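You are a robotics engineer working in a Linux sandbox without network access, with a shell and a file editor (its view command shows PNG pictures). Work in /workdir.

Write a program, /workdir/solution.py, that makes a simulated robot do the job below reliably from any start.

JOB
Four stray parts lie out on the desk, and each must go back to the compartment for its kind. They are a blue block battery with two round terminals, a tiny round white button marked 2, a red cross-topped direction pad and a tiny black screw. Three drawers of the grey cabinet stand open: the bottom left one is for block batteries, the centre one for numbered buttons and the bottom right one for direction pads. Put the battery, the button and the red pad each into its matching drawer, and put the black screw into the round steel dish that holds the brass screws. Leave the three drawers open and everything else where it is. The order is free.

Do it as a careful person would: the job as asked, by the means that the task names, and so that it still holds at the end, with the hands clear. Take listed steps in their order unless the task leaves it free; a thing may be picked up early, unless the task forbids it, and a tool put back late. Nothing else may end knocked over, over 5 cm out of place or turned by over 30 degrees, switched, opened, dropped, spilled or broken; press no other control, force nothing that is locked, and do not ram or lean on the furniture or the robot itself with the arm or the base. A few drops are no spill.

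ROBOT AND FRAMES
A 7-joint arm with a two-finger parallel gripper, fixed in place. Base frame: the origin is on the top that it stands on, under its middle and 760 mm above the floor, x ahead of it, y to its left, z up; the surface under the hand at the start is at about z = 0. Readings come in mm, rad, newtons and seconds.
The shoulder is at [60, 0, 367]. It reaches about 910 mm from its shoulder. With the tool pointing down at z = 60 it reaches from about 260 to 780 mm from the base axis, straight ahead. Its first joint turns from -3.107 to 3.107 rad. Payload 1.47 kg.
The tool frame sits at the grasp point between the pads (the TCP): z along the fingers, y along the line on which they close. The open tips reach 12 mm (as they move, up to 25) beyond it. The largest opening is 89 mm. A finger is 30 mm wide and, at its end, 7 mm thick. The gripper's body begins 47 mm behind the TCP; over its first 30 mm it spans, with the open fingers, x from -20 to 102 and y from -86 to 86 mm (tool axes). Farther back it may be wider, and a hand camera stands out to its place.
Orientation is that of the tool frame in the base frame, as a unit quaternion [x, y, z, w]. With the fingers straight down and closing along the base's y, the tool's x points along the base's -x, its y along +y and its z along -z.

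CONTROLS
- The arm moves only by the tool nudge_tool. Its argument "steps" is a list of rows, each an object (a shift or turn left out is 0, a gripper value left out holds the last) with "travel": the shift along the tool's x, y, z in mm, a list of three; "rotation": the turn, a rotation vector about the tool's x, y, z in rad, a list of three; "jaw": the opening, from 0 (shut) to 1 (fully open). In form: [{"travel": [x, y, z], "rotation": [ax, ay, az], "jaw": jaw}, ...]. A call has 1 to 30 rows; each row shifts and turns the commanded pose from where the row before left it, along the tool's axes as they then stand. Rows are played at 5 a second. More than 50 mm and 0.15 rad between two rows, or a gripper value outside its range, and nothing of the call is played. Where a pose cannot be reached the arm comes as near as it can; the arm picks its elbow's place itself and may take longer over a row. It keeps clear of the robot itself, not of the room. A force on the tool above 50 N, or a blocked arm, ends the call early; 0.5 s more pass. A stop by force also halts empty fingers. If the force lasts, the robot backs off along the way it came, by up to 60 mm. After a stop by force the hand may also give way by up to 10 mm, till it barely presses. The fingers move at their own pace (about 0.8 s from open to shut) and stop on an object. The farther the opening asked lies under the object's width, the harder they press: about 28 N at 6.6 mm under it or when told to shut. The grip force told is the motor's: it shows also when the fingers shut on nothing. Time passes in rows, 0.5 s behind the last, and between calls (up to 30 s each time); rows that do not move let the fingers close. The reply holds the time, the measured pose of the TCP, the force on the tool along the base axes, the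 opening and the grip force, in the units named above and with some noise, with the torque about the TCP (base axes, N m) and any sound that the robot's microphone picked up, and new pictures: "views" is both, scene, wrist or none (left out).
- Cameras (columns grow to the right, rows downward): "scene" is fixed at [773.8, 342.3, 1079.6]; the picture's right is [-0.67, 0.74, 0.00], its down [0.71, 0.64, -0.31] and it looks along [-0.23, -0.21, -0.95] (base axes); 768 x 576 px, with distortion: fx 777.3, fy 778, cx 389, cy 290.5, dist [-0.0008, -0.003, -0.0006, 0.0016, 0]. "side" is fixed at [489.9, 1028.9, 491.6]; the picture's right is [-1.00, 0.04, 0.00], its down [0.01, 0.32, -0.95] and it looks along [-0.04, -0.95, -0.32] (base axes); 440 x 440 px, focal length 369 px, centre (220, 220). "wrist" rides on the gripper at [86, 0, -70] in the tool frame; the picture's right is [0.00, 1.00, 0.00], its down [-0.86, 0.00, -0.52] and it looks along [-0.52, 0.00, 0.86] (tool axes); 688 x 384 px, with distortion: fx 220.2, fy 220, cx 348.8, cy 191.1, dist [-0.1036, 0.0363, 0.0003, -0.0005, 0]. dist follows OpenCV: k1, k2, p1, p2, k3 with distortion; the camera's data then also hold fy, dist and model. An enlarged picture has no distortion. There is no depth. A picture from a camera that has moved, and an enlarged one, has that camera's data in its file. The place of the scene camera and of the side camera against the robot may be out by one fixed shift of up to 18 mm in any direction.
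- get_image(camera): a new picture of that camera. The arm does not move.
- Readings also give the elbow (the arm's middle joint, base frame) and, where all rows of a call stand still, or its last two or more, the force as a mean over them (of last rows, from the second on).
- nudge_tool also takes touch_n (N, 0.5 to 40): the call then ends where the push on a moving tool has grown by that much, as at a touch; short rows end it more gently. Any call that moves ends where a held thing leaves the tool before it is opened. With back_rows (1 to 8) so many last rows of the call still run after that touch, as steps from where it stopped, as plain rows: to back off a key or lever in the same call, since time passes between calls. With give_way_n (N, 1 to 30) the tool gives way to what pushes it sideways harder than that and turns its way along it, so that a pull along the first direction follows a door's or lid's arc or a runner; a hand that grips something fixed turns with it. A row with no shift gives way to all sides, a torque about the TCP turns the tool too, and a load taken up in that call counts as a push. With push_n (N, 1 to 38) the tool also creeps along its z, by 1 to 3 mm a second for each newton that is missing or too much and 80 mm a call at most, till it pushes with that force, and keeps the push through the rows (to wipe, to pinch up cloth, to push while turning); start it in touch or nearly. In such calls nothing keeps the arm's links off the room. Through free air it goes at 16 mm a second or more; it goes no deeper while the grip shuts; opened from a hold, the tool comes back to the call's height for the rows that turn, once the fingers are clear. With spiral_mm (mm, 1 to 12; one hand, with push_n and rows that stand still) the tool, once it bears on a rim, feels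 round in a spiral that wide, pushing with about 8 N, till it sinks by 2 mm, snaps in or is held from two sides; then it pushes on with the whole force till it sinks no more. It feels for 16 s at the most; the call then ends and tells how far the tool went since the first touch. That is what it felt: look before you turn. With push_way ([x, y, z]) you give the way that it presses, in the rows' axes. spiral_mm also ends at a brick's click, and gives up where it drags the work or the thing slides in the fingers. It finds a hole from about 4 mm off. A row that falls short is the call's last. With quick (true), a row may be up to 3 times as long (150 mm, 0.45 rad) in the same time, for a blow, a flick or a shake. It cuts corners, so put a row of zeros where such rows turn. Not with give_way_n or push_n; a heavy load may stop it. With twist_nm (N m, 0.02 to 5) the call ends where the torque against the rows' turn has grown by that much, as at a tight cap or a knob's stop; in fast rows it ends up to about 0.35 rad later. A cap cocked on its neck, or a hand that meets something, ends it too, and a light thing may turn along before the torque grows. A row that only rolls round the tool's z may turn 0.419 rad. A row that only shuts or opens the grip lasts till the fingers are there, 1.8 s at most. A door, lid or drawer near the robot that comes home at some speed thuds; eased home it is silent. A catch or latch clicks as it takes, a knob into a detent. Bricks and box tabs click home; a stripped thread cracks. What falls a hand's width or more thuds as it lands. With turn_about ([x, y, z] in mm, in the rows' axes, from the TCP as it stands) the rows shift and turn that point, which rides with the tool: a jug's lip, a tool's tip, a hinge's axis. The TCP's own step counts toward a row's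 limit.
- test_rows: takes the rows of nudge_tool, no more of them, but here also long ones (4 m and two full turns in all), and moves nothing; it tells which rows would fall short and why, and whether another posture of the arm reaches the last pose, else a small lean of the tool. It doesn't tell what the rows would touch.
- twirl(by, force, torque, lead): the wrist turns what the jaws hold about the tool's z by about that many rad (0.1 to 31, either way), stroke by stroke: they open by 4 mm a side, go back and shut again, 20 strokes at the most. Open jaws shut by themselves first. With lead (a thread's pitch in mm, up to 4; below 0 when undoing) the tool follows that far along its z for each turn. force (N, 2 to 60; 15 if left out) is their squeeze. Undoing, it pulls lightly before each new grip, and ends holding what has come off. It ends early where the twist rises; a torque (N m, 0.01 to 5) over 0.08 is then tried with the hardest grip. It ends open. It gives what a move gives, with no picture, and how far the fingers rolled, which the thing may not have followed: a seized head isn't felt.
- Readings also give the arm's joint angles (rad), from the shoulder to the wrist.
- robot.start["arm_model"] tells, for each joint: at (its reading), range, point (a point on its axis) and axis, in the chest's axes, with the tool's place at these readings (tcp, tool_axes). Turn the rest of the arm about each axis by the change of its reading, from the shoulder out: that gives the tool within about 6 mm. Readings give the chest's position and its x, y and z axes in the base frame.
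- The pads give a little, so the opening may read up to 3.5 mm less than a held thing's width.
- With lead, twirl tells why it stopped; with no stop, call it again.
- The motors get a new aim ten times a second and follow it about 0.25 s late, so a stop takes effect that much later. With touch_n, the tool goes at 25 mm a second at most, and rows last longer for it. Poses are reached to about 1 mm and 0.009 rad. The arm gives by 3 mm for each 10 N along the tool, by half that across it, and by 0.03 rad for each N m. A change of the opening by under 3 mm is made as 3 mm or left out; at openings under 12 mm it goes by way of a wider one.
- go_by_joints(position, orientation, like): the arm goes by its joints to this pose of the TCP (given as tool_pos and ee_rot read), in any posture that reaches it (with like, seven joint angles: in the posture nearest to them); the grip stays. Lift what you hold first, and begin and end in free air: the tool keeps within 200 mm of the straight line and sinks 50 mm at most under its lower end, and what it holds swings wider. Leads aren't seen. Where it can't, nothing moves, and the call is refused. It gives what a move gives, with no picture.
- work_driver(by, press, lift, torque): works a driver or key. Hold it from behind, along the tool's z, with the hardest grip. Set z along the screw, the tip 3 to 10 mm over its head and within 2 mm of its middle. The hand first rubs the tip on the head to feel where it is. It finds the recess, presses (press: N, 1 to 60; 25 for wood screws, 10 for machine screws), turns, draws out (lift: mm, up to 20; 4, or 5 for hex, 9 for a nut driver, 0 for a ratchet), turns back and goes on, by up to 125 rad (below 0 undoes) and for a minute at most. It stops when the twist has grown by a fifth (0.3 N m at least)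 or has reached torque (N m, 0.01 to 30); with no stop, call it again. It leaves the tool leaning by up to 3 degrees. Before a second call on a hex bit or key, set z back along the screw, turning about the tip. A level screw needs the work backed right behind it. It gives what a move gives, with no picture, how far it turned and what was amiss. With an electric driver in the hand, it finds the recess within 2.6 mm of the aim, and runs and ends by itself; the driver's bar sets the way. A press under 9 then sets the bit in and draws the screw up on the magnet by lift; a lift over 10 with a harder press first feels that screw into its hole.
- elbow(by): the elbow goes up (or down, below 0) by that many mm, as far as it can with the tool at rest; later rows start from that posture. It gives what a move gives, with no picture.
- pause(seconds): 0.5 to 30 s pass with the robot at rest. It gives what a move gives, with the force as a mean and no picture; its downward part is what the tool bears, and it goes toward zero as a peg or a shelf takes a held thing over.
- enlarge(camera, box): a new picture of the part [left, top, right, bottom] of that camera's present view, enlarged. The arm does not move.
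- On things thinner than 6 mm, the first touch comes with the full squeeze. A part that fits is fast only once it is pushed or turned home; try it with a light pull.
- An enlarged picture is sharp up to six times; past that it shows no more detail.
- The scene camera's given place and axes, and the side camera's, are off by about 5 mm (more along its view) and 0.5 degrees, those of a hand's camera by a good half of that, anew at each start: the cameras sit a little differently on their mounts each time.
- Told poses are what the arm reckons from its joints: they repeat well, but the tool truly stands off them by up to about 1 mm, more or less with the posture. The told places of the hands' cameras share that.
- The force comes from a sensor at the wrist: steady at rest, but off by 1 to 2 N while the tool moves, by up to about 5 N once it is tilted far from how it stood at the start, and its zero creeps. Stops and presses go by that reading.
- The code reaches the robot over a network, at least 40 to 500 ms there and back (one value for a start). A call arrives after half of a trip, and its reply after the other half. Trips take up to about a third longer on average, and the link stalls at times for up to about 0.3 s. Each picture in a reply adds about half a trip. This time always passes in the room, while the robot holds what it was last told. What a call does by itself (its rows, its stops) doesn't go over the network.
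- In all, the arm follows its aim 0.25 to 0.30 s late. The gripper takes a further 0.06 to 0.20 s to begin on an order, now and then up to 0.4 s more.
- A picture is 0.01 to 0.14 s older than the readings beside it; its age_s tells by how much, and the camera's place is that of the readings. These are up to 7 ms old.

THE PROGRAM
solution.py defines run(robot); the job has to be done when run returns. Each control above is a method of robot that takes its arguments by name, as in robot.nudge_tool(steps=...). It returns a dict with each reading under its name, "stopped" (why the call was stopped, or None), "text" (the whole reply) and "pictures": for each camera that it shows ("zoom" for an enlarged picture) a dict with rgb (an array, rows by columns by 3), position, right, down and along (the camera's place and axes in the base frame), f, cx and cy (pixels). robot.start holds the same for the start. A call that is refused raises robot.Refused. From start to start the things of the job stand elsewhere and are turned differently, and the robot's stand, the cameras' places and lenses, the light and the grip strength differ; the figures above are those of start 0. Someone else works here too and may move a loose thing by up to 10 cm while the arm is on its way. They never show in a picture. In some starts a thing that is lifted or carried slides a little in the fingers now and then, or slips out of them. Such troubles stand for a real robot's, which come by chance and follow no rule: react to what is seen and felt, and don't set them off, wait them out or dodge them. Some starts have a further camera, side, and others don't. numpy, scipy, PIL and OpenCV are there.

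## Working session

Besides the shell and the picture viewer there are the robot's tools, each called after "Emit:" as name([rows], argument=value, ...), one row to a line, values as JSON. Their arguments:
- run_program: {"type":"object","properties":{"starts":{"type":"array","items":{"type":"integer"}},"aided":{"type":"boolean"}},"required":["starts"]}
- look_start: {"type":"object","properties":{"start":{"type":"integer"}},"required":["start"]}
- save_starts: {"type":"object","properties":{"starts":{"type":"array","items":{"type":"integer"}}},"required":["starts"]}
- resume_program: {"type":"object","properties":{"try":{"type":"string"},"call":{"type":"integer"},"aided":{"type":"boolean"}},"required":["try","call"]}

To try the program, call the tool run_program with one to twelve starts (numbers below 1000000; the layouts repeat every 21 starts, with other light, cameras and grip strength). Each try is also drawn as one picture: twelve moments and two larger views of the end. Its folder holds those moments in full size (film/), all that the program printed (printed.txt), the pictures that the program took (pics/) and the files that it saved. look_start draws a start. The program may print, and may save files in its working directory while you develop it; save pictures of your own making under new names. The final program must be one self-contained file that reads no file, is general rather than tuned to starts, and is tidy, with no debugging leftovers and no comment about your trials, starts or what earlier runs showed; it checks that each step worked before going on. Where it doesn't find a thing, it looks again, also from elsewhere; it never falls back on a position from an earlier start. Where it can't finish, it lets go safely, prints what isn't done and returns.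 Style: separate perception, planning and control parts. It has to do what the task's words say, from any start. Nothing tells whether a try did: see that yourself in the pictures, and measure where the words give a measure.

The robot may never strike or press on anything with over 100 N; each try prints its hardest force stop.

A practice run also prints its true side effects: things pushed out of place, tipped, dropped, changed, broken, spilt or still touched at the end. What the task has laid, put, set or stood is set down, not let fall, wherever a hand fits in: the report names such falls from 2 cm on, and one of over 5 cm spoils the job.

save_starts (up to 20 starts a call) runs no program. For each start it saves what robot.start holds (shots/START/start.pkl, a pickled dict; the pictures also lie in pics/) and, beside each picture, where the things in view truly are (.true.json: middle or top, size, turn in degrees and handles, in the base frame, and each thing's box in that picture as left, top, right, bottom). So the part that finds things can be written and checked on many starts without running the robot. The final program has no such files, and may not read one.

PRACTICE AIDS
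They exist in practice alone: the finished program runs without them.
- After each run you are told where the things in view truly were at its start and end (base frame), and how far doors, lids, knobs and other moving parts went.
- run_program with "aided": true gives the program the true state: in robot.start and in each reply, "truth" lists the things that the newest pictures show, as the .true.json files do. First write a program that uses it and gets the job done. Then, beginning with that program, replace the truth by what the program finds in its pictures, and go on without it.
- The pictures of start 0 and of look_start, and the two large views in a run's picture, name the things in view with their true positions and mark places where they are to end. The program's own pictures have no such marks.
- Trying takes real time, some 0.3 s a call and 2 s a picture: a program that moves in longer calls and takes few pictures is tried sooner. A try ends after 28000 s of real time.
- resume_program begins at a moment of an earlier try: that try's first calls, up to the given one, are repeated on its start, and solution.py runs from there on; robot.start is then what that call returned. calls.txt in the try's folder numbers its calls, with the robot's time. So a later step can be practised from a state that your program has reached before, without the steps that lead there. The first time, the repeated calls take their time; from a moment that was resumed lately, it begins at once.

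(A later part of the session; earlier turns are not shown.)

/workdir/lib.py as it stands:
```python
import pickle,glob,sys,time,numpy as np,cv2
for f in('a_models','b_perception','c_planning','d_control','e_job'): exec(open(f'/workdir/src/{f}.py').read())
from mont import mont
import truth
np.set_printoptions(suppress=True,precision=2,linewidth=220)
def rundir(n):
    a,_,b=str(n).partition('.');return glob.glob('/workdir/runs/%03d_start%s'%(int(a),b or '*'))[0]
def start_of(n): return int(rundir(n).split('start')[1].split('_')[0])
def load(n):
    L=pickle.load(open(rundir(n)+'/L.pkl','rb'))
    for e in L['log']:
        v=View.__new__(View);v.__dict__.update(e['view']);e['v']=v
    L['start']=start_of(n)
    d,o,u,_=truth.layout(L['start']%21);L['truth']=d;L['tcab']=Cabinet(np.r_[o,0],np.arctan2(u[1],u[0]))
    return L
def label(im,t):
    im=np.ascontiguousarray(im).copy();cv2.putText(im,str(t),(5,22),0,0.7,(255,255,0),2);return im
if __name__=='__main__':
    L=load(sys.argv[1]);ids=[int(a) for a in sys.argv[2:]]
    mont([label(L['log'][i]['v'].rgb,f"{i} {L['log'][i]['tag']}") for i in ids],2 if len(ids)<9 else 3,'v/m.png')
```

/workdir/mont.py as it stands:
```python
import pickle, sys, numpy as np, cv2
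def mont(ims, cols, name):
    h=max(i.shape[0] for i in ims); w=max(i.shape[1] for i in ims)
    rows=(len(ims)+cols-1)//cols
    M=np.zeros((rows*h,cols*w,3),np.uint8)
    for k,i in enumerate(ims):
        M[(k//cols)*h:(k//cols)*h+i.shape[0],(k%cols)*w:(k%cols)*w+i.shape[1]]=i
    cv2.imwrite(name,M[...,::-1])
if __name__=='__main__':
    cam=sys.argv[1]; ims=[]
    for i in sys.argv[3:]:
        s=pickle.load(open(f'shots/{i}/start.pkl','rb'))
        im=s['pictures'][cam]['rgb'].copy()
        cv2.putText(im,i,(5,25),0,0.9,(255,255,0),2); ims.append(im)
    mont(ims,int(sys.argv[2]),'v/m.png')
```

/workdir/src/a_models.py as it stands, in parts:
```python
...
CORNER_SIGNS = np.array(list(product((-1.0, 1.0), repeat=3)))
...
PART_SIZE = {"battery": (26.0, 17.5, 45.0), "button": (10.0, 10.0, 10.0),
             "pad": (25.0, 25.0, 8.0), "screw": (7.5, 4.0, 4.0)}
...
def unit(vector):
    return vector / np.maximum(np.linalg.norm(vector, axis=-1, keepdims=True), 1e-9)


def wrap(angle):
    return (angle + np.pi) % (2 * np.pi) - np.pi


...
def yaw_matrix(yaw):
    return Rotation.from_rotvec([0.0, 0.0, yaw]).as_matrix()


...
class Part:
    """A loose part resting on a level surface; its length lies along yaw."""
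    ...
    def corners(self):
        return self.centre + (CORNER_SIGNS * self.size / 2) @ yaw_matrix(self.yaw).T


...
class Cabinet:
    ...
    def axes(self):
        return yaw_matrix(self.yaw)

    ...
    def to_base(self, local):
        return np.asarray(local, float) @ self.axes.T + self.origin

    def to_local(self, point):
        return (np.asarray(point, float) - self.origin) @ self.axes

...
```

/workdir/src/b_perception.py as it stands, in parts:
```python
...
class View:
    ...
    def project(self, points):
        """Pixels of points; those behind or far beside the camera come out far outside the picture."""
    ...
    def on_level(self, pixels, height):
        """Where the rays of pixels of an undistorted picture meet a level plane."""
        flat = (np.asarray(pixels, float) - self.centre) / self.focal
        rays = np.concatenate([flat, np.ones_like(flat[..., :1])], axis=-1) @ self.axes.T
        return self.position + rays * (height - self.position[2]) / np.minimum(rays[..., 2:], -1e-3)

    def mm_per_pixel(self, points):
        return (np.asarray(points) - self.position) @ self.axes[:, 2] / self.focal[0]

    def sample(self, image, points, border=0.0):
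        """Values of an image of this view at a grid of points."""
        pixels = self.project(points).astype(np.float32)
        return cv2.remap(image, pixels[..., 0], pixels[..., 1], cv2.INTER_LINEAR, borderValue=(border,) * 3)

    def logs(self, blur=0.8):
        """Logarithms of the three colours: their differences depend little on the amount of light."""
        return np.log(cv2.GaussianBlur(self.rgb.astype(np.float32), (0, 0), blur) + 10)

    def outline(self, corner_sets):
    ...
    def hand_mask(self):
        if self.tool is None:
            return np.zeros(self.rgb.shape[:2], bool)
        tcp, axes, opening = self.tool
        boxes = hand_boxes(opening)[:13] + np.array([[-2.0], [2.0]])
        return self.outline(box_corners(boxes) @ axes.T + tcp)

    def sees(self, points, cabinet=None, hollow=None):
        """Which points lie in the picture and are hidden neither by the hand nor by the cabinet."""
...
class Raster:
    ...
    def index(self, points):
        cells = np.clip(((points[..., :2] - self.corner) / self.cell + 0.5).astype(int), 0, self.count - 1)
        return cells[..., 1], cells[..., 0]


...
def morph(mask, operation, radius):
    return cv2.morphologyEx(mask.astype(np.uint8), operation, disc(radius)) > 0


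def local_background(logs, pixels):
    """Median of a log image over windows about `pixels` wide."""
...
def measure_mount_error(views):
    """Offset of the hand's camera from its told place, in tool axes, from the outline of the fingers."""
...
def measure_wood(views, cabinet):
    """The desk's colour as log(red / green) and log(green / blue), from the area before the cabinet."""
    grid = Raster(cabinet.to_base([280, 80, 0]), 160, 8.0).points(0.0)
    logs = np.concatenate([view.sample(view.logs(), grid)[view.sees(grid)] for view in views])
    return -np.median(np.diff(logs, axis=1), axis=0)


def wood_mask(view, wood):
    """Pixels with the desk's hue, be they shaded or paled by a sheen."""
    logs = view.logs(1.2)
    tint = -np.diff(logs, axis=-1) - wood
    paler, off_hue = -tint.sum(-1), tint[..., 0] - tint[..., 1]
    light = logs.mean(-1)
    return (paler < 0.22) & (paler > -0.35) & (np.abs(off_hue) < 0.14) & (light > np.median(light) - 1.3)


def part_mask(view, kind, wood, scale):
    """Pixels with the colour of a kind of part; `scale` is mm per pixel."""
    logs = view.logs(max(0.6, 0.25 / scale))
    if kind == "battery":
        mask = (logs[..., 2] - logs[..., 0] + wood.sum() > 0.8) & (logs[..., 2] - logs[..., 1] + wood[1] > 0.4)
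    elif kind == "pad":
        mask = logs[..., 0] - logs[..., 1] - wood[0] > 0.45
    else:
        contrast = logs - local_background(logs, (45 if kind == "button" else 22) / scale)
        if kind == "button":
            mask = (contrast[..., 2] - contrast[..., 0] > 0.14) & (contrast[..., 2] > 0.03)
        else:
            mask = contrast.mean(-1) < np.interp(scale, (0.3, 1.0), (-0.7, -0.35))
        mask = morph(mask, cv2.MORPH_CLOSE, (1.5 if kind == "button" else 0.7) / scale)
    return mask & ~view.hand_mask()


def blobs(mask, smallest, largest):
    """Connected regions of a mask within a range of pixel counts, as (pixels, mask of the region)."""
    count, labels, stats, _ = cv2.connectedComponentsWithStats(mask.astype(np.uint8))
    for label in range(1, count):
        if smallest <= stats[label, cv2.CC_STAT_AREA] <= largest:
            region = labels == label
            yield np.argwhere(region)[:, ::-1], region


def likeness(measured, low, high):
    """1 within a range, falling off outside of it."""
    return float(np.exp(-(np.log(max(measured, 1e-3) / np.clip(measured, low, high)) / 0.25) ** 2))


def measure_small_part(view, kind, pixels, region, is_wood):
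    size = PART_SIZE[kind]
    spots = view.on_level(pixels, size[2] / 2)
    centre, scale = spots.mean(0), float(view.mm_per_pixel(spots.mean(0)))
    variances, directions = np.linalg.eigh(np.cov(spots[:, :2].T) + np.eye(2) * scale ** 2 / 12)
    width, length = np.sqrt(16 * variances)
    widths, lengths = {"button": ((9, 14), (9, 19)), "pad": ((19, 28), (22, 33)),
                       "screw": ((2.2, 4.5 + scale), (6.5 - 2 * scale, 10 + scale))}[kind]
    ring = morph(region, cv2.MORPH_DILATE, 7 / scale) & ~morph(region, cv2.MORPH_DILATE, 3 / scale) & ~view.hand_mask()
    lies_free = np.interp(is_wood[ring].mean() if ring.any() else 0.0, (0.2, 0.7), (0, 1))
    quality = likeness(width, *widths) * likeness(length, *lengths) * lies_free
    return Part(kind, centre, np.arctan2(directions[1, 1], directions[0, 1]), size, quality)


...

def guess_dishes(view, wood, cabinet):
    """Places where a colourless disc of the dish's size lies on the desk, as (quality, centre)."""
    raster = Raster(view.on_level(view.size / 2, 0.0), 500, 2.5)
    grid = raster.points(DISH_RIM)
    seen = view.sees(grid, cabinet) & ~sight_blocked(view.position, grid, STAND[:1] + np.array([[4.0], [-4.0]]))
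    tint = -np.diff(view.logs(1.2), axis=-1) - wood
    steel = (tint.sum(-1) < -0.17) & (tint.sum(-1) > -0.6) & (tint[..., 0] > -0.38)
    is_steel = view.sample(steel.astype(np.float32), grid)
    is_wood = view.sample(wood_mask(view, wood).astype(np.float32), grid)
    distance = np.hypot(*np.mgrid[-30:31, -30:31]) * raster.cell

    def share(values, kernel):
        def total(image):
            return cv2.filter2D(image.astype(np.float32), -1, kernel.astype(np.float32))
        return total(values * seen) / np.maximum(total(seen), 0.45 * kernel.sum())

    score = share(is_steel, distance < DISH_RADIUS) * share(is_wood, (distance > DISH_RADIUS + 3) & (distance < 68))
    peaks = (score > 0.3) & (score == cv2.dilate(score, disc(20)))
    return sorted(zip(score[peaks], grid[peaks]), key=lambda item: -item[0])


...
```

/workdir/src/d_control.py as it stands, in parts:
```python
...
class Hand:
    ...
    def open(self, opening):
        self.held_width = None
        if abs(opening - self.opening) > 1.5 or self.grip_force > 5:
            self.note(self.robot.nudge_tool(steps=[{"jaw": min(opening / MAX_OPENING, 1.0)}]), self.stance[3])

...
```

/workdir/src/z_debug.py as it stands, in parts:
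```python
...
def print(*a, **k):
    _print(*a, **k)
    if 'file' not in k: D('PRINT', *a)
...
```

View /workdir/v/m.png

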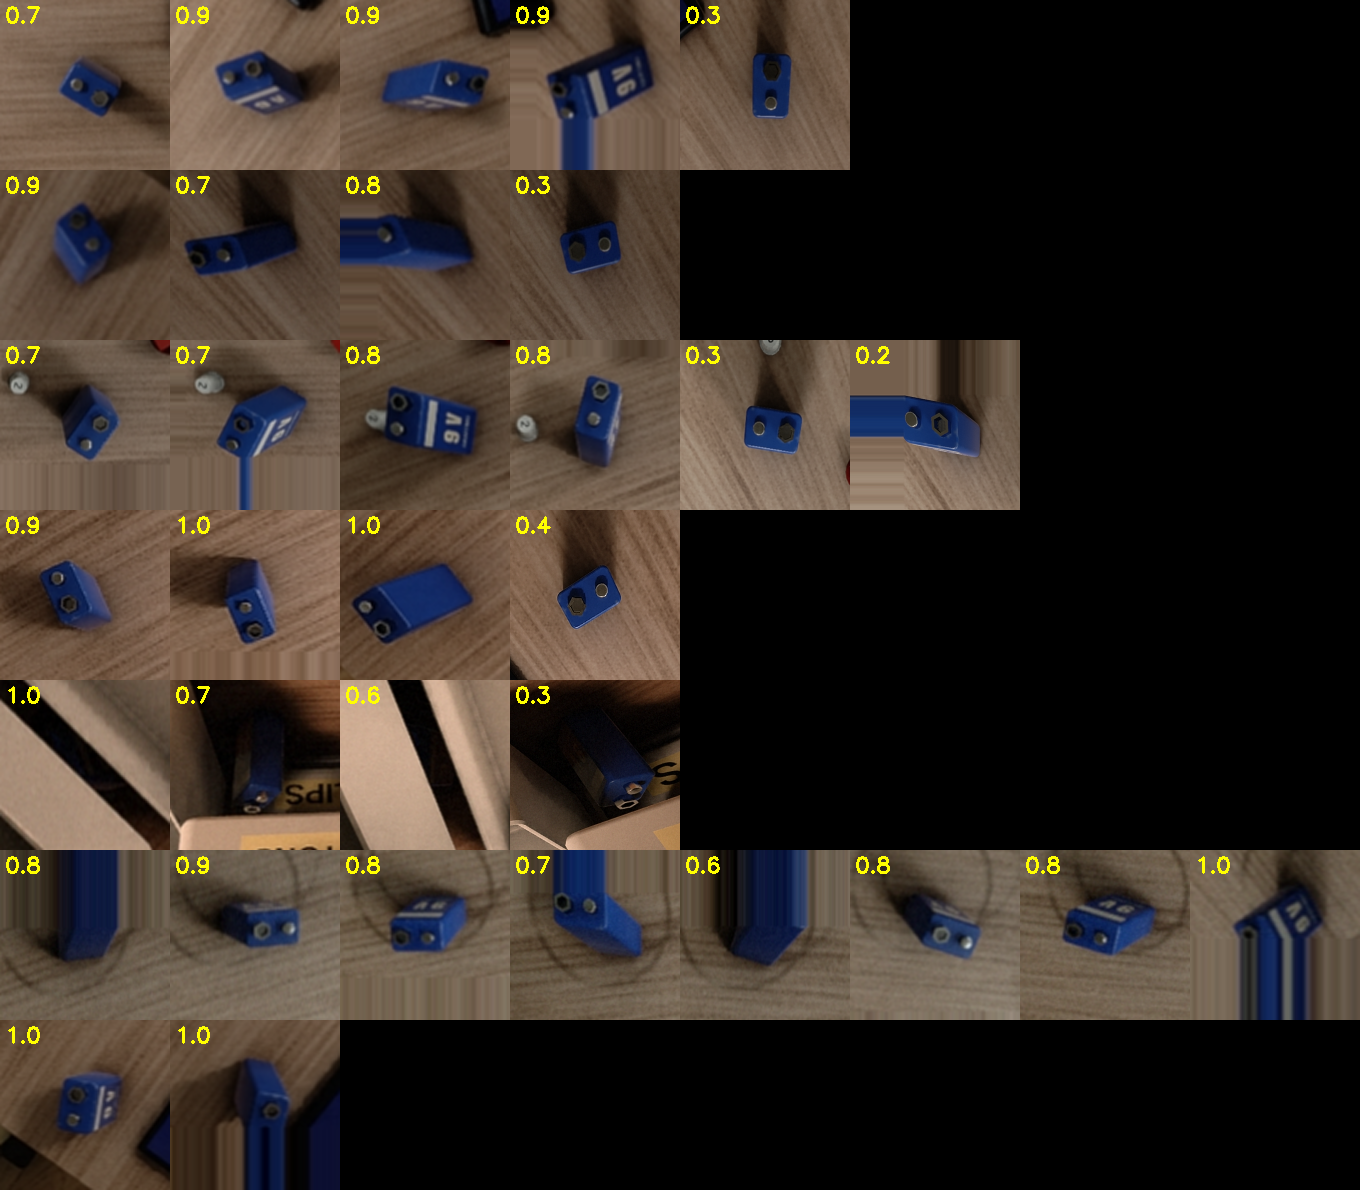

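```bash
cd /workdir && python3 - <<'E'
s=open('src/b_perception.py').read()
s=s.replace('''    def logs(self, blur=0.8):
        """Logarithms of the three colours: their differences depend little on the amount of light."""
        return np.log(cv2.GaussianBlur(self.rgb.astype(np.float32), (0, 0), blur) + 10)
''','''    def logs(self, blur=0.8, wood=(0.0, 0.0)):
        """Logarithms of the three colours, whose differences depend little on the amount of light.

        Given the desk's colour, they are balanced so that the desk comes out grey.
        """
        gains = np.exp([-wood[0], 0.0, wood[1]]).astype(np.float32)
        return np.log(cv2.GaussianBlur(self.rgb * gains, (0, 0), blur) + 10)

    def rays(self, pixels):
        """Directions through pixels of an undistorted picture, scaled to unit depth."""
        flat = (np.asarray(pixels, float) - self.centre) / self.focal
        return np.concatenate([flat, np.ones_like(flat[..., :1])], axis=-1) @ self.axes.T
''')
s=s.replace('''        flat = (np.asarray(pixels, float) - self.centre) / self.focal
        rays = np.concatenate([flat, np.ones_like(flat[..., :1])], axis=-1) @ self.axes.T
        return self.position + rays''','''        rays = self.rays(pixels)
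        return self.position + rays''')
s=s.replace('''    logs = np.concatenate([view.sample(view.logs(), grid)[view.sees(grid)] for view in views])
    return -np.median(np.diff(logs, axis=1), axis=0)''','''    colours = np.concatenate([view.sample(view.rgb, grid)[view.sees(grid)] for view in views])
    return -np.median(np.diff(np.log(colours + 1.0), axis=1), axis=0)''')
s=s.replace('''    logs = view.logs(1.2)
    tint = -np.diff(logs, axis=-1) - wood
    paler''','''    logs = view.logs(1.2, wood)
    tint = -np.diff(logs, axis=-1)
    paler''')
s=s.replace("tint = -np.diff(view.logs(1.2), axis=-1) - wood","tint = -np.diff(view.logs(1.2, wood), axis=-1)")
a=s.index("def part_mask");b=s.index("def blobs")
s=s[:a]+'''def part_mask(view, logs, kind, scale):
    """Pixels with the colour of a kind of part; `scale` is mm per pixel."""
    red, green, blue = np.moveaxis(logs, -1, 0)
    if kind == "battery":
        mask = morph((blue - red > 0.7) & (blue - green > 0.4), cv2.MORPH_OPEN, 0.6 / scale)
    elif kind == "pad":
        mask = red - green > 0.45
    else:
        contrast = logs - local_background(logs, (45 if kind == "button" else 22) / scale)
        if kind == "button":
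            mask = (contrast[..., 2] - contrast[..., 0] > 0.14) & (contrast[..., 2] > 0.03) & (blue - red > 0.14)
        else:
            mask = contrast.mean(-1) < np.interp(scale, (0.3, 1.0), (-0.7, -0.35))
    gap = {"battery": 3.0, "pad": 0.0, "button": 1.5, "screw": 0.7}[kind]
    return morph(mask, cv2.MORPH_CLOSE, gap / scale) & ~view.hand_mask()


'''+s[b:]
a=s.index("def measure_small_part");b=s.index("def guess_dishes")
s=s[:a]+'''def surroundings(view, region, scale):
    """The pixels from 3 to 7 mm around a region."""
    return morph(region, cv2.MORPH_DILATE, 7 / scale) & ~morph(region, cv2.MORPH_DILATE, 3 / scale) & ~view.hand_mask()


def measure_small_part(view, kind, pixels, region, logs, is_wood):
    """A button, pad or screw; the quality tells how well size and shade fit, and whether it lies free."""
    size = PART_SIZE[kind]
    spots = view.on_level(pixels, size[2] / 2)
    centre, scale = spots.mean(0), float(view.mm_per_pixel(spots.mean(0)))
    variances, directions = np.linalg.eigh(np.cov(spots[:, :2].T) + np.eye(2) * scale ** 2 / 12)
    width, length = np.sqrt(16 * variances)
    widths, lengths = {"button": ((9, 14), (9, 19)), "pad": ((19, 28), (22, 33)),
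                       "screw": ((2.2, 4.5 + scale), (6.5 - 2 * scale, 10 + scale))}[kind]
    ring = surroundings(view, region, scale)
    if not ring.any():
        return Part(kind, centre, 0.0, size, 0.0)
    quality = likeness(width, *widths) * likeness(length, *lengths) * np.interp(is_wood[ring].mean(), (0.2, 0.7), (0, 1))
    red, green, blue = np.percentile(logs[region], 15 if kind == "screw" else 70, axis=0) - np.median(logs[ring], axis=0)
    part = Part(kind, centre, np.arctan2(directions[1, 1], directions[0, 1]), size, float(quality))
    part.f = np.r_[width, length, is_wood[ring].mean(), red, green, blue, np.percentile(logs[ring].mean(-1),[10,90])-np.median(logs[ring].mean(-1)), scale]
    return part


def measure_battery(view, pixels, region, logs, cabinet):
    """Fit the block, standing or lying, to a blue region; the quality is how well the outlines agree."""
    spot = view.on_level(pixels.mean(0), 22.0)
    scale = float(view.mm_per_pixel(spot))
    step = max(int(0.5 / scale), 1)
    low = np.maximum(pixels.min(0) - int(25 / scale), 0)
    high = np.minimum(pixels.max(0) + int(25 / scale), view.size)
    rows, columns = np.mgrid[low[1]:high[1]:step, low[0]:high[0]:step]
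    in_front = view.position + view.rays(np.stack([columns, rows], axis=-1)) * (scale * view.focal[0] - 25)
    visible = region[rows, columns] | view.sees(in_front, cabinet)

    def filled(outline):
        hull = cv2.convexHull(((outline - low) / step * 16).astype(np.int32))
        return (cv2.fillConvexPoly(np.zeros(rows.shape, np.uint8), hull, 1, shift=4) > 0) & visible

    def block(values, size):
        return Part("battery", np.r_[values[:2], size[2] / 2], values[2] / 15, size)

    def mismatch(values, size):
        mask = filled(view.project(block(values, size).corners()))
        return 1 - (mask & blob).sum() / max((mask | blob).sum(), 1)

    blob, fits = filled(pixels), []
    length, width, height = PART_SIZE["battery"]
    for size, doubt in (((length, width, height), 0.0), ((height, length, width), 0.06), ((height, width, length), 0.08)):
        x, y, _ = view.on_level(np.argwhere(blob).mean(0)[::-1] * step + low, size[2] / 2)
        starts = sorted((np.array([x, y, 15 * yaw]) for yaw in np.arange(0, np.pi, np.pi / 12)),
                        key=lambda values: mismatch(values, size))
        for start in starts[:3]:
            options = {"initial_simplex": start + 2.5 * np.eye(4, 3), "xatol": 0.2, "fatol": 0.003}
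            fit = minimize(mismatch, start, (size,), method="Nelder-Mead", options=options)
            fits.append((fit.fun + doubt, block(fit.x, size)))
    error, part = min(fits, key=lambda fit: fit[0])
    red, green, blue = np.moveaxis(logs[rows, columns][blob], -1, 0)
    is_blue = (blue - red > 0.7) & (blue - green > 0.4)
    hue = np.median(((blue - green) / np.maximum(blue - red, 0.1))[is_blue]) if is_blue.any() else 0.0
    part.quality = float(np.interp(error, (0.12, 0.4), (1, 0)) * np.interp(is_blue.mean(), (0.45, 0.6), (0, 1))
                         * np.interp(hue, (0.46, 0.54, 0.74, 0.82), (0, 1, 1, 0)))
    part.f = np.r_[error, is_blue.mean(), hue, part.size[2], scale]
    return part


def find_parts(view, kind, wood, cabinet, near=None):
    """Things on the desk that may be a part of this kind, the likeliest first."""
    aim = view.on_level(view.size / 2, 0.0) if near is None else near
    scale = float(view.mm_per_pixel(aim))
    smallest, largest = {"battery": (200, 3000), "button": (35, 330), "pad": (200, 1000), "screw": (4, 70)}[kind]
    logs, is_wood, parts = view.logs(max(0.6, 0.25 / scale), wood), wood_mask(view, wood), []
    for pixels, region in blobs(part_mask(view, logs, kind, scale), smallest / scale ** 2, largest / scale ** 2):
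        spot = view.on_level(pixels.mean(0), PART_SIZE[kind][2] / 2)
        cut_off = (pixels.min(0) < 1).any() or (pixels.max(0) > view.size - 2).any()
        if cut_off or np.linalg.norm(spot[:2]) > 1000 or not view.sees(spot, cabinet):
            continue
        if kind == "battery":
            parts.append(measure_battery(view, pixels, region, logs, cabinet))
        else:
            parts.append(measure_small_part(view, kind, pixels, region, logs, is_wood))
    return sorted((part for part in parts if part.quality > QMIN), key=lambda part: -part.quality)
QMIN = 0.1


'''+s[b:]
open('src/b_perception.py','w').write(s)
E
cat > t16.py <<'E'
exec(open('lib.py').read().split("if __name__")[0])
NAME=dict(battery='block battery',button='face button',pad='red direction pad',screw='small screw')
kind=sys.argv[1];runs=sys.argv[2:] or ('9.0','9.4','9.11','9.17','9.18','8','9.12');F=[];QMIN=float(__import__('os').environ.get('Q',.1))
for n in runs:
    L=load(n);cab=L['tcab'];w=measure_wood([e['v'] for e in L['log'] if e['tag']=='find_cabinet'][-2:],cab)
    fv=[e['v'] for e in L['log'] if e['tag'] in('look_at_fingers','calibrate')]
    for v in fv: v.mount_error=np.zeros(3)
    m=measure_mount_error(fv[:1])[0] if fv else np.zeros(3)
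    t=L['truth'].get(NAME[kind]);P=np.array(t['centre'],float) if t else cab.to_base([107,322,2])
    print(n,w,cab.to_local(P))
    for i,e in enumerate(L['log']):
        v=e['v'];v.mount_error=m
        if e['tag'] not in('look_over','look_at_front','inspect','still_there') or (n=='8' and i>60 and kind in('pad','screw')):continue
        near=cab.to_base([50,0,0]) if e['tag']=='look_at_front' else (P if np.linalg.norm(v.project(P)-v.size/2)<60 else None)
        ps=find_parts(v,kind,w,cab,near);hit=False
        for p in ps:
            d=(p.centre-P)[:2]
            if np.linalg.norm(d)<25:
                hit=True
                if n!='8' or i<12: print('  ',i,e['tag'][:9],'q %.2f'%p.quality,d.round(1),'yaw %.0f'%(np.degrees(wrap(2*(p.yaw-np.radians(t['yaw']))))/2) if t else '',getattr(p,'f',''))
            else:
                c=cv2.getRectSubPix(v.rgb,(int(70/v.mm_per_pixel(p.centre)),)*2,tuple(v.project(p.centre)))
                F.append((p.quality,n,i,e['tag'][:9],cab.to_local(p.centre)[:2].round(),getattr(p,'f',''),cv2.resize(c,(130,130))))
        px=v.project(P)
        if not hit and v.sees(P,cab) and (px>25).all() and (px<v.size-25).all() and (n!='8' or i<12): print('  ',i,e['tag'],'MISS')
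F.sort(key=lambda f:-f[0]);print(len(F),'false')
for f in F[:20]:print('%.2f'%f[0],*f[1:-1])
if F: mont([label(f[-1],'%.2f'%f[0]) for f in F[:20]],10,'v/m.png')
E
Q=-1 python3 t16.py battery
```

```text
9.0 [0.22 0.22] [349.31 -49.5   24.  ]
   3 look_over q 0.58 [ 0.7 -1.5] yaw -6 [ 0.24  0.79  0.61 45.    0.7 ]
   4 look_over q 0.20 [-2.   1.5] yaw -30 [ 0.34  0.68  0.65 45.    0.94]
   10 look_over q 0.91 [ 0.5 -0.7] yaw 12 [ 0.15  0.83  0.58 45.    0.86]
   15 inspect q 1.00 [-1.3  0.1] yaw 1 [ 0.05  0.81  0.57 45.    0.33]
9.4 [0.21 0.22] [ 210.01 -159.1    24.  ]
   4 look_over q 0.84 [-0.6  2.6] yaw 3 [ 0.16  0.86  0.66 45.    0.93]
   15 inspect q 1.00 [0.9 1.9] yaw -0 [ 0.04  0.81  0.63 45.    0.33]
9.11 [0.18 0.19] [266.58 193.04  24.  ]
   6 look_over q 0.50 [-0.2  2.9] yaw 18 [ 0.26  0.83  0.6  45.    0.74]
   9 look_over q 1.00 [-1.9  0.4] yaw 4 [ 0.08  0.7   0.64 45.    0.84]
   10 look_over q 0.54 [-2.7 -1.2] yaw 9 [ 0.25  0.78  0.6  45.    0.79]
   15 inspect q 1.00 [-2.8  0. ] yaw -0 [ 0.04  0.82  0.55 45.    0.34]
   17 inspect MISS
9.17 [0.25 0.22] [ 299. -136.   24.]
   3 look_over q 0.77 [ 3.3 -0.8] yaw 7 [ 0.18  0.85  0.63 45.    0.89]
   4 look_over q 0.77 [2. 0.] yaw -7 [ 0.18  0.85  0.64 45.    0.98]
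   10 look_over q 1.00 [ 2.5 -0.8] yaw -7 [ 0.08  0.9   0.59 45.    1.  ]
   15 inspect q 1.00 [0.8 2.7] yaw 1 [ 0.04  0.81  0.57 45.    0.37]
9.18 [0.42 0.4 ] [-3.54 36.06 24.  ]
   6 look_over MISS
   11 look_at_front MISS
   15 inspect MISS
8 [0.15 0.21] [255.97  32.53  24.  ]
   5 look_over q 0.28 [-1.7 -3.7] yaw -11 [ 0.32  0.76  0.62 45.    0.87]
   6 look_over q 0.82 [-0.5 -4.1] yaw 14 [ 0.17  0.72  0.61 45.    0.85]
   9 look_over MISS
9.12 [0.3  0.39] [ 330. -166.   24.]
   3 look_over q 1.00 [-0.6 -1.9] yaw 10 [ 0.11  0.82  0.67 45.    1.  ]
26 false
0.63 9.18 11 look_at_f [-31.  36.] [ 0.22  0.77  0.74 26.    0.76]
0.18 9.18 15 inspect [-49.  33.] [ 0.35  0.88  0.72 45.    0.33]
0.12 9.12 8 look_over [112. 245.] [ 0.1   0.47  0.69 45.    1.01]
0.08 9.12 6 look_over [110. 229.] [ 0.24  0.47  0.66 26.    0.94]
0.00 9.0 6 look_over [113. 225.] [ 0.25  0.29  0.71 26.    0.99]
0.00 9.0 8 look_over [109. 235.] [ 0.16  0.31  0.72 26.    0.95]
0.00 9.0 8 look_over [131. 471.] [ 0.75  0.88  0.82 26.    0.99]
0.00 9.4 8 look_over [114. 235.] [ 0.17  0.33  0.73 45.    0.85]
0.00 9.4 8 look_over [135. 467.] [ 0.74  0.86  0.83 26.    0.96]
0.00 9.11 6 look_over [107. 229.] [ 0.22  0.36  0.64 26.    0.65]
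0.00 9.11 8 look_over [108. 234.] [ 0.19  0.39  0.65 26.    0.64]
0.00 9.11 8 look_over [128. 486.] [ 0.76  0.89  0.84 45.    0.65]
0.00 9.17 6 look_over [110. 226.] [ 0.22  0.38  0.65 26.    0.87]
0.00 9.17 8 look_over [132. 463.] [ 0.77  0.9   0.79 45.    0.87]
0.00 9.17 8 look_over [112. 233.] [ 0.2   0.41  0.68 45.    0.91]
0.00 9.18 6 look_over [108. 229.] [ 0.19  0.32  0.74 26.    0.94]
0.00 9.18 8 look_over [130. 471.] [ 0.77  0.9   0.82 45.    0.95]
0.00 9.18 8 look_over [110. 236.] [ 0.16  0.32  0.77 45.    1.02]
0.00 8 6 look_over [107. 232.] [ 0.23  0.36  0.67 26.    0.76]
0.00 8 7 look_over [127. 479.] [ 0.76  0.89  0.85 26.    0.73]
```

```bash
cd /workdir && cat > t17.py <<'E'
exec(open('lib.py').read().split("if __name__")[0])
L=load('9.18');cab=L['tcab'];w=np.array([.42,.4]);ims=[]
t=L['truth']['block battery'];P=np.array(t['centre'],float);part=Part('battery',P-[0,0,1.5],np.radians(t['yaw']),PART_SIZE['battery']);print(t['yaw']-np.degrees(cab.yaw))
for i in(11,15):
    v=L['log'][i]['v'];v.mount_error=np.array([-1.54,-1.41,-1.18]);s=v.mm_per_pixel(P);lg=v.logs(max(.6,.25/s),w);r=int(45/s);print(cab.to_local(v.position))
    m=part_mask(v,lg,'battery',s)
    a=np.clip((v.rgb/255.)**.55*255*[.8,1,1.25],0,255).astype(np.uint8)
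    for p in v.project(part.corners()):cv2.circle(a,tuple(p.astype(int)),1,(255,0,0),-1)
    t=np.clip(np.dstack([lg[...,2]-lg[...,0],lg[...,2]-lg[...,1],m*1.])*200,0,255).astype(np.uint8)
    for im in(a,t):ims.append(cv2.resize(cv2.getRectSubPix(np.ascontiguousarray(im),(2*r,2*r),tuple(v.project(P))),(340,340)))
mont(ims,4,'v/m.png')
E
python3 t17.py
```

```text
-209.0
[298.18  -2.64 176.86]
[234.48  17.61 149.66]
```

View /workdir/v/m.png

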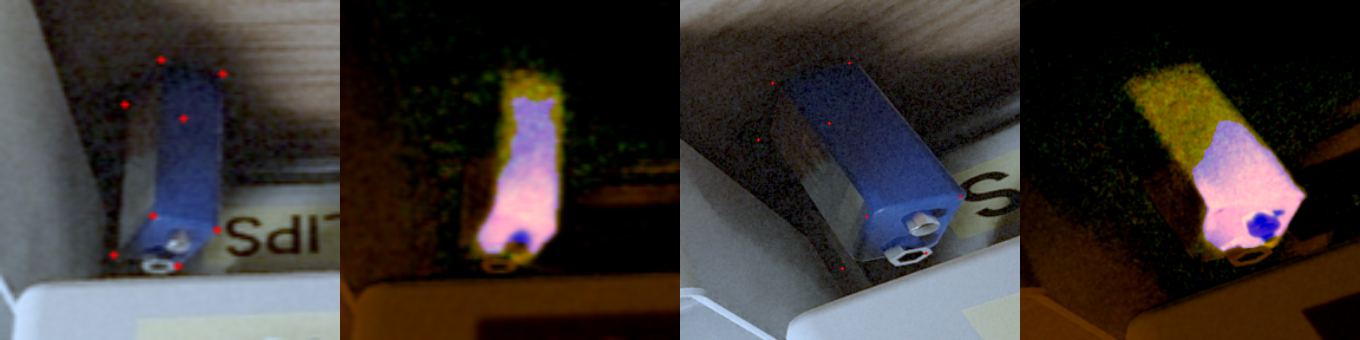

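```bash
cd /workdir && python3 - <<'E'
s=open('src/b_perception.py').read()
s=s.replace("def logs(self, blur=0.8, wood=(0.0, 0.0)):","def logs(self, blur=0.8, wood=(0.0, 0.0), black=10):")
s=s.replace("(0, 0), blur) + 10)","(0, 0), blur) + black)")
s=s.replace('''    logs, is_wood, parts = view.logs(max(0.6, 0.25 / scale), wood), wood_mask(view, wood), []
''','''    logs = view.logs(max(0.7, 0.5 / scale), wood, 3) if kind == "battery" else view.logs(max(0.6, 0.25 / scale), wood)
    is_wood, parts = wood_mask(view, wood), []
''')
s=s.replace('''        mask = morph((blue - red > 0.7) & (blue - green > 0.4), cv2.MORPH_OPEN, 0.6 / scale)''','''        mask = morph(is_blue(logs), cv2.MORPH_OPEN, 0.5 / scale)''')
s=s.replace('''def part_mask(''','''def is_blue(logs):
    return (logs[..., 2] - logs[..., 0] > 0.75) & (logs[..., 2] - logs[..., 1] > 0.42)


def part_mask(''')
s=s.replace('gap = {"battery": 3.0','gap = {"battery": 4.0')
s=s.replace('''        mask = filled(view.project(block(values, size).corners()))
        return 1 - (mask & blob).sum() / max((mask | blob).sum(), 1)
''','''        """Faces seen at a grazing angle may mirror their surroundings, so they need not be blue."""
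        part = block(values, size)
        corners, facing = view.project(part.corners()), unit(view.position - part.centre) @ yaw_matrix(part.yaw)
        whole, plain = filled(corners), filled(corners[(CORNER_SIGNS * facing > 0.4).any(1)])
        return ((plain & ~blob).sum() + (blob & ~whole).sum() + 0.25 * (whole & ~plain & ~blob).sum()) / max(blob.sum(), 1)
''')
s=s.replace('''    red, green, blue = np.moveaxis(logs[rows, columns][blob], -1, 0)
    is_blue = (blue - red > 0.7) & (blue - green > 0.4)
    hue = np.median(((blue - green) / np.maximum(blue - red, 0.1))[is_blue]) if is_blue.any() else 0.0
    part.quality = float(np.interp(error, (0.12, 0.4), (1, 0)) * np.interp(is_blue.mean(), (0.45, 0.6), (0, 1))
                         * np.interp(hue, (0.46, 0.54, 0.74, 0.82), (0, 1, 1, 0)))
    part.f = np.r_[error, is_blue.mean(), hue, part.size[2], scale]
''','''    red, green, blue = np.median(logs[region & is_blue(logs)], axis=0)
    hue, blue_share = (blue - green) / (blue - red), is_blue(logs[rows, columns][blob]).mean()
    part.quality = float(np.interp(error, (0.12, 0.45), (1, 0)) * np.interp(blue_share, (0.5, 0.64), (0, 1))
                         * np.interp(hue, (0.42, 0.5, 0.75, 0.82), (0, 1, 1, 0)))
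    part.f = np.r_[error, blue_share, hue, part.size[2], scale]
''')
open('src/b_perception.py','w').write(s)
E
Q=-1 python3 t16.py battery
```

```text
9.0 [0.22 0.22] [349.31 -49.5   24.  ]
   3 look_over q 0.99 [0.8 0.1] yaw 1 [ 0.12  0.8   0.56 45.    0.7 ]
   4 look_over q 0.96 [ 1.2 -1.3] yaw -2 [ 0.13  0.67  0.56 45.    0.94]
   10 look_over q 0.98 [ 1.2 -1. ] yaw 7 [ 0.13  0.82  0.51 45.    0.86]
   15 inspect q 1.00 [-1.2  0.1] yaw 1 [ 0.06  0.82  0.53 45.    0.33]
9.4 [0.21 0.22] [ 210.01 -159.1    24.  ]
   4 look_over q 1.00 [-0.5  2.6] yaw 5 [ 0.06  0.87  0.7  45.    0.92]
   15 inspect q 1.00 [1.2 2. ] yaw -1 [ 0.04  0.82  0.55 45.    0.33]
9.11 [0.18 0.19] [266.58 193.04  24.  ]
   6 look_over q 1.00 [-2.5 -1.5] yaw -1 [ 0.1   0.85  0.54 45.    0.74]
   9 look_over q 1.00 [-1.5 -0.3] yaw 7 [ 0.07  0.72  0.58 45.    0.84]
   10 look_over q 1.00 [-1.2 -0.1] yaw 3 [ 0.11  0.79  0.57 45.    0.79]
   15 inspect q 1.00 [-2.8 -0.1] yaw 0 [ 0.04  0.82  0.5  45.    0.34]
   17 inspect MISS
9.17 [0.25 0.22] [ 299. -136.   24.]
   3 look_over q 1.00 [ 2.4 -0.1] yaw -0 [ 0.08  0.86  0.6  45.    0.89]
   4 look_over q 1.00 [ 1.  -1.2] yaw -2 [ 0.08  0.86  0.58 45.    0.98]
   10 look_over q 1.00 [ 2.8 -0.8] yaw -4 [ 0.07  0.9   0.54 45.    1.  ]
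   15 inspect q 1.00 [0.9 2.4] yaw 0 [ 0.04  0.82  0.53 45.    0.37]
9.18 [0.42 0.4 ] [-3.54 36.06 24.  ]
   6 look_over MISS
   11 look_at_f q 0.71 [ 4.  -0.7] yaw 17 [ 0.22  0.84  0.72 45.    0.74]
   15 inspect q 0.75 [4.5 1.6] yaw 20 [ 0.19  0.85  0.75 45.    0.31]
8 [0.15 0.21] [255.97  32.53  24.  ]
   5 look_over q 1.00 [ 0.5 -3.7] yaw -2 [ 0.12  0.76  0.57 45.    0.87]
   6 look_over q 1.00 [-0.6 -6. ] yaw -0 [ 0.06  0.72  0.65 45.    0.85]
   9 look_over MISS
9.12 [0.3  0.39] [ 330. -166.   24.]
   3 look_over q 1.00 [-0.9 -2.5] yaw 2 [ 0.05  0.84  0.7  45.    1.  ]
24 false
0.00 9.0 6 look_over [110. 226.] [ 0.16  0.27  0.74 26.    1.  ]
0.00 9.0 8 look_over [109. 234.] [ 0.16  0.31  0.77 26.    0.95]
0.00 9.0 8 look_over [132. 475.] [ 0.8   0.87  0.75 26.    0.99]
0.00 9.4 6 look_over [113. 224.] [ 0.17  0.25  0.8  26.    0.99]
0.00 9.4 8 look_over [114. 234.] [ 0.17  0.34  0.78 45.    0.85]
0.00 9.4 8 look_over [134. 470.] [ 0.77  0.84  0.77 26.    0.96]
0.00 9.11 6 look_over [108. 229.] [ 0.23  0.37  0.63 26.    0.65]
0.00 9.11 8 look_over [108. 235.] [ 0.2   0.4   0.65 26.    0.64]
0.00 9.11 8 look_over [128. 467.] [ 0.74  0.74  0.78 26.    0.65]
0.00 9.17 6 look_over [110. 226.] [ 0.23  0.39  0.65 26.    0.87]
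0.00 9.17 8 look_over [132. 467.] [ 0.85  0.88  0.76 45.    0.87]
0.00 9.17 8 look_over [112. 233.] [ 0.2   0.41  0.69 45.    0.91]
0.00 9.18 6 look_over [107. 228.] [ 0.2   0.33  0.74 26.    0.94]
0.00 9.18 8 look_over [131. 471.] [ 0.84  0.89  0.77 45.    0.95]
0.00 9.18 8 look_over [110. 236.] [ 0.16  0.34  0.78 45.    1.02]
0.00 8 6 look_over [107. 232.] [ 0.24  0.36  0.68 26.    0.76]
0.00 8 7 look_over [128. 471.] [ 0.76  0.79  0.76 26.    0.73]
0.00 8 7 look_over [109. 240.] [ 0.18  0.38  0.71 45.    0.75]
0.00 8 14 look_over [107. 231.] [ 0.22  0.36  0.65 26.    0.7 ]
0.00 8 15 look_over [129. 480.] [ 0.79  0.86  0.74 26.    0.89]
```

```bash
cd /workdir && python3 - <<'E'
s=open('src/b_perception.py').read()
a=s.index('''    def mismatch(values, size):''');b=s.index("def find_parts")
s=s[:a]+'''    def mismatch(values, size, faces):
        part = block(values, size)
        facing = CORNER_SIGNS * ((view.position - part.centre) @ yaw_matrix(part.yaw))
        shown = (facing[:, 2] > 0) | (facing[:, :2].max(1) == facing[:, :2].max()) | (faces == 3)
        mask = filled(view.project(part.corners()[shown]))
        return 1 - (mask & blob).sum() / max((mask | blob).sum(), 1)

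    blob, fits = filled(pixels), []
    length, width, height = PART_SIZE["battery"]
    rests = {(length, width, height): 0.0, (height, length, width): 0.06, (height, width, length): 0.08}
    for (size, doubt), faces in product(rests.items(), (2, 3)):
        x, y, _ = view.on_level(np.argwhere(blob).mean(0)[::-1] * step + low, size[2] / 2)
        starts = sorted((np.array([x, y, 15 * yaw]) for yaw in np.arange(0, np.pi, np.pi / 12)),
                        key=lambda values: mismatch(values, size, faces))
        for start in starts[:2]:
            options = {"initial_simplex": start + 2.5 * np.eye(4, 3), "xatol": 0.2, "fatol": 0.003}
            fit = minimize(mismatch, start, (size, faces), method="Nelder-Mead", options=options)
            fits.append((fit.fun + doubt + 0.03 * (3 - faces), block(fit.x, size)))
    error, part = min(fits, key=lambda fit: fit[0])
    blue_share = is_blue(logs[rows, columns][blob]).mean()
    blue_around = ((logs[..., 2] - logs[..., 0])[surroundings(view, region, scale)] > 0.8).mean()
    part.quality = float(np.interp(error, (0.12, 0.4), (1, 0)) * np.interp(blue_share, (0.5, 0.64), (0, 1))
                         * np.interp(blue_around, (0.25, 0.5), (1, 0)))
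    part.f = np.r_[error, blue_share, blue_around, part.size[2], scale]
    return part


'''+s[b:]
s=s.replace('''    """Fit the block, standing or lying, to a blue region; the quality is how well the outlines agree."""''','''    """Fit the block, standing or lying, to a blue region; the quality is how well the outlines agree.

    Of the three faces that show, the most slanted side may mirror its surroundings and not look blue.
    """''')
open('src/b_perception.py','w').write(s)
E
time Q=0.01 python3 t16.py battery; python3 t16.py button
```

```text
9.0 [0.22 0.22] [349.31 -49.5   24.  ]
   3 look_over q 0.62 [ 0.4 -0.3] yaw -3 [ 0.23  0.8   0.   45.    0.7 ]
   4 look_over q 0.61 [-0.1 -1.3] yaw -3 [ 0.23  0.67  0.   45.    0.94]
   10 look_over q 0.99 [ 1.2 -1.5] yaw 4 [ 0.12  0.82  0.   45.    0.86]
   15 inspect q 1.00 [-1.2  0.1] yaw 1 [ 0.06  0.82  0.   45.    0.33]
9.4 [0.21 0.22] [ 210.01 -159.1    24.  ]
   4 look_over q 0.99 [-0.5  2.5] yaw 0 [ 0.12  0.87  0.   45.    0.92]
   15 inspect q 1.00 [1.1 2. ] yaw -1 [ 0.04  0.82  0.   45.    0.33]
9.11 [0.18 0.19] [266.58 193.04  24.  ]
   6 look_over q 0.74 [-1.3 -0.9] yaw 8 [ 0.19  0.85  0.   45.    0.74]
   9 look_over q 1.00 [-2.3  0.4] yaw 1 [ 0.07  0.72  0.   45.    0.84]
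   10 look_over q 0.58 [-1.6 -0.9] yaw 11 [ 0.24  0.79  0.   45.    0.79]
   15 inspect q 1.00 [-2.7 -0.1] yaw 0 [ 0.04  0.82  0.   45.    0.34]
   17 inspect MISS
9.17 [0.25 0.22] [ 299. -136.   24.]
   3 look_over q 0.77 [ 2.1 -2. ] yaw -0 [ 0.18  0.86  0.   45.    0.89]
   4 look_over q 0.85 [1.2 0.7] yaw -2 [ 0.16  0.86  0.   45.    0.98]
   10 look_over q 1.00 [ 2.6 -0.9] yaw -8 [ 0.07  0.9   0.   45.    1.  ]
   15 inspect q 1.00 [0.9 2.4] yaw 0 [ 0.04  0.82  0.   45.    0.37]
9.18 [0.42 0.4 ] [-3.54 36.06 24.  ]
   6 look_over MISS
   11 look_at_f q 0.76 [ 4.4 -0.1] yaw 21 [ 0.19  0.84  0.   45.    0.74]
   15 inspect q 0.81 [4.8 1.6] yaw 21 [ 0.17  0.85  0.   45.    0.31]
8 [0.15 0.21] [255.97  32.53  24.  ]
   5 look_over q 0.54 [-0.8 -3.5] yaw -10 [ 0.25  0.76  0.   45.    0.87]
   6 look_over q 0.94 [-0.1 -3.9] yaw 15 [ 0.14  0.72  0.   45.    0.85]
   9 look_over MISS
9.12 [0.3  0.39] [ 330. -166.   24.]
   3 look_over q 1.00 [-0.3 -1.5] yaw 9 [ 0.1   0.84  0.   45.    1.  ]
0 false
9.0 [0.22 0.22] [251.73 212.13   5.  ]
   6 look_over q 1.00 [-1.2  0.1] yaw 49 [10.13 12.32  1.    0.28  0.45  0.61 -0.29  0.08  1.  ]
   9 look_over q 1.00 [-0.2 -1.1] yaw -57 [12.32 17.64  1.    0.26  0.45  0.61 -0.11  0.06  0.96]
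   10 look_over q 1.00 [-1.4 -0.1] yaw 80 [ 9.93 15.3   1.    0.26  0.44  0.59 -0.29  0.07  1.  ]
   16 inspect q 1.00 [-2.   0.7] yaw 52 [10.16 11.91  1.    0.31  0.5   0.66 -0.39  0.08  0.24]
9.4 [0.21 0.22] [288.5   86.27   5.  ]
   3 look_over q 1.00 [-4.3 -0.2] yaw 76 [ 9.24 13.86  1.    0.25  0.41  0.56 -0.63  0.09  0.8 ]
   4 look_over q 1.00 [-4.2  4.3] yaw 48 [ 9.49 11.39  1.    0.22  0.35  0.46 -0.6   0.09  1.06]
   6 look_over q 1.00 [-0.5  3.4] yaw 44 [10.37 15.02  1.    0.27  0.44  0.61 -0.43  0.12  0.94]
   10 look_over q 1.00 [-2.7  0.5] yaw -51 [12.03 14.17  1.    0.28  0.46  0.64 -0.17  0.1   0.75]
   16 inspect q 1.00 [1.1 1.4] yaw 63 [ 9.91 11.87  1.    0.32  0.51  0.69 -0.56  0.11  0.23]
9.11 [0.18 0.19] [249.61 156.27   5.  ]
   4 look_over q 1.00 [-2.7  1.6] yaw -35 [10.87 12.78  1.    0.49  0.68  0.83 -0.51  0.17  0.78]
   6 look_over q 1.00 [-2.2 -0.2] yaw -13 [ 9.68 12.02  1.    0.47  0.67  0.86 -0.37  0.26  0.76]
   8 look_over q 1.00 [-2.2 -0.1] yaw -62 [10.09 16.57  1.    0.37  0.56  0.74 -0.42  0.24  0.76]
   9 look_over MISS
   10 look_over q 1.00 [-2.1 -0.3] yaw 26 [10.12 14.11  1.    0.37  0.56  0.76 -0.36  0.19  0.83]
   15 inspect q 1.00 [-2.9  0.1] yaw 81 [11.2  11.86  1.    0.47  0.7   0.93 -0.18  0.21  0.33]
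   16 inspect q 1.00 [-2.7  0.2] yaw -9 [10.07 11.64  1.    0.48  0.7   0.9  -0.35  0.24  0.27]
9.17 [0.25 0.22] [278.  57.   5.]
   3 look_over q 1.00 [ 0.7 -0.6] yaw 78 [ 9.24 13.8   1.    0.33  0.51  0.69 -0.39  0.14  0.88]
   4 look_over q 1.00 [ 0.4 -0.3] yaw 77 [10.31 12.26  1.    0.29  0.45  0.59 -0.45  0.13  0.96]
   6 look_over q 1.00 [0.8 0.2] yaw 50 [10.56 15.39  1.    0.31  0.49  0.66 -0.4   0.14  1.03]
   9 look_over q 0.92 [ 2.9 -0.8] yaw -10 [11.61 20.46  1.    0.35  0.57  0.78 -0.21  0.16  1.05]
   10 look_over q 1.00 [ 1.8 -0.8] yaw -40 [11.61 14.57  1.    0.3   0.5   0.68 -0.22  0.12  0.99]
   16 inspect q 1.00 [0.3 3.1] yaw 67 [ 9.86 11.74  0.99  0.3   0.5   0.66 -0.63  0.13  0.27]
9.18 [0.42 0.4 ] [232.64  68.59   5.  ]
   4 look_over q 1.00 [-0.3 -3.5] yaw 12 [10.42 12.7   0.99  0.29  0.52  0.78 -0.43  0.15  1.  ]
   6 look_over q 1.00 [ 0.1 -2.4] yaw -60 [11.63 14.09  1.    0.35  0.55  0.82 -0.21  0.12  1.08]
   16 inspect q 1.00 [0.2 0.5] yaw -32 [10.05 11.82  0.94  0.31  0.5   0.69 -0.78  0.11  0.24]
8 [0.15 0.21] [318.91 150.61   5.  ]
   3 look_over q 1.00 [-1.9 -6.5] yaw 68 [ 9.12 14.39  1.    0.26  0.42  0.56 -0.37  0.09  0.82]
   5 look_over q 1.00 [-2.4 -5. ] yaw 75 [10.97 12.43  1.    0.33  0.46  0.57 -0.4   0.1   0.92]
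   9 look_over q 1.00 [ 0.1 -5.1] yaw -54 [10.93 12.43  1.    0.31  0.48  0.64 -0.19  0.07  0.73]
9.12 [0.3  0.39] [232. 168.   5.]
   4 look_over MISS
   6 look_over q 0.18 [-1.1 -3.3] yaw 82 [ 9.78 12.82  0.29  0.24  0.4   0.56 -0.37  0.12  1.04]
57 false
1.00 9.12 4 look_over [ 231. -204.] [12.53 16.14  0.9   0.16  0.23  0.32 -0.62  0.19  1.09]
0.98 9.17 6 look_over [397. 413.] [12.64 19.67  0.81  0.23  0.29  0.35 -0.6   0.24  1.  ]
0.97 9.12 3 look_over [ 233. -205.] [12.56 14.04  0.68  0.16  0.22  0.32 -0.25  0.19  1.03]
0.91 9.4 4 look_over [527. -57.] [10.34 17.4   0.65  0.26  0.41  0.52 -0.1   0.4   0.93]
0.84 9.0 10 look_over [523.  63.] [10.06 18.13  0.62  0.22  0.37  0.5  -0.17  0.36  0.84]
0.84 9.0 10 look_over [455. -52.] [ 9.97 19.51  0.62  0.23  0.39  0.51 -0.09  0.38  0.86]
0.83 9.17 9 look_over [345. 391.] [ 8.09 10.    0.98  0.16  0.21  0.3  -0.08  0.05  0.99]
0.83 9.4 4 look_over [461. -58.] [ 9.67 18.61  0.61  0.24  0.38  0.49 -0.08  0.38  0.95]
0.80 9.4 3 look_over [461.  62.] [10.19 18.08  0.6   0.2   0.33  0.41 -0.05  0.32  0.7 ]
0.78 8 15 look_over [283. 253.] [11.19 21.41  0.69  0.3   0.34  0.46 -0.19  0.34  1.02]
0.78 9.0 4 look_over [455. -55.] [10.4  20.13  0.61  0.22  0.36  0.47 -0.08  0.36  0.96]
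0.77 9.0 3 look_over [458.  60.] [11.12 20.25  0.61  0.19  0.32  0.42 -0.05  0.31  0.68]
0.74 9.18 10 look_over [524.  64.] [11.32 20.68  0.62  0.22  0.37  0.51 -0.17  0.36  0.68]
0.72 9.4 10 look_over [459.  64.] [11.79 21.16  0.64  0.23  0.37  0.48 -0.06  0.36  0.65]
0.69 9.17 10 look_over [521.  63.] [10.82 21.28  0.62  0.18  0.33  0.46 -0.18  0.32  1.08]
0.67 8 22 inspect [-125.  249.] [ 9.99 16.46  0.53 -0.11  0.29  0.86 -0.3   0.3   0.38]
0.66 9.4 3 look_over [461. -53.] [11.64 21.61  0.63  0.24  0.39  0.49 -0.08  0.38  0.71]
0.61 9.4 4 look_over [461.  58.] [10.82 21.93  0.62  0.19  0.32  0.41 -0.05  0.31  1.  ]
0.60 9.0 4 look_over [454.  59.] [10.32 22.02  0.62  0.18  0.31  0.4  -0.05  0.3   0.99]
0.60 9.0 3 look_over [457. -54.] [11.88 22.09  0.63  0.22  0.38  0.49 -0.07  0.37  0.68]
real	0m7.707s
user	0m7.713s
sys	0m0.235s
```

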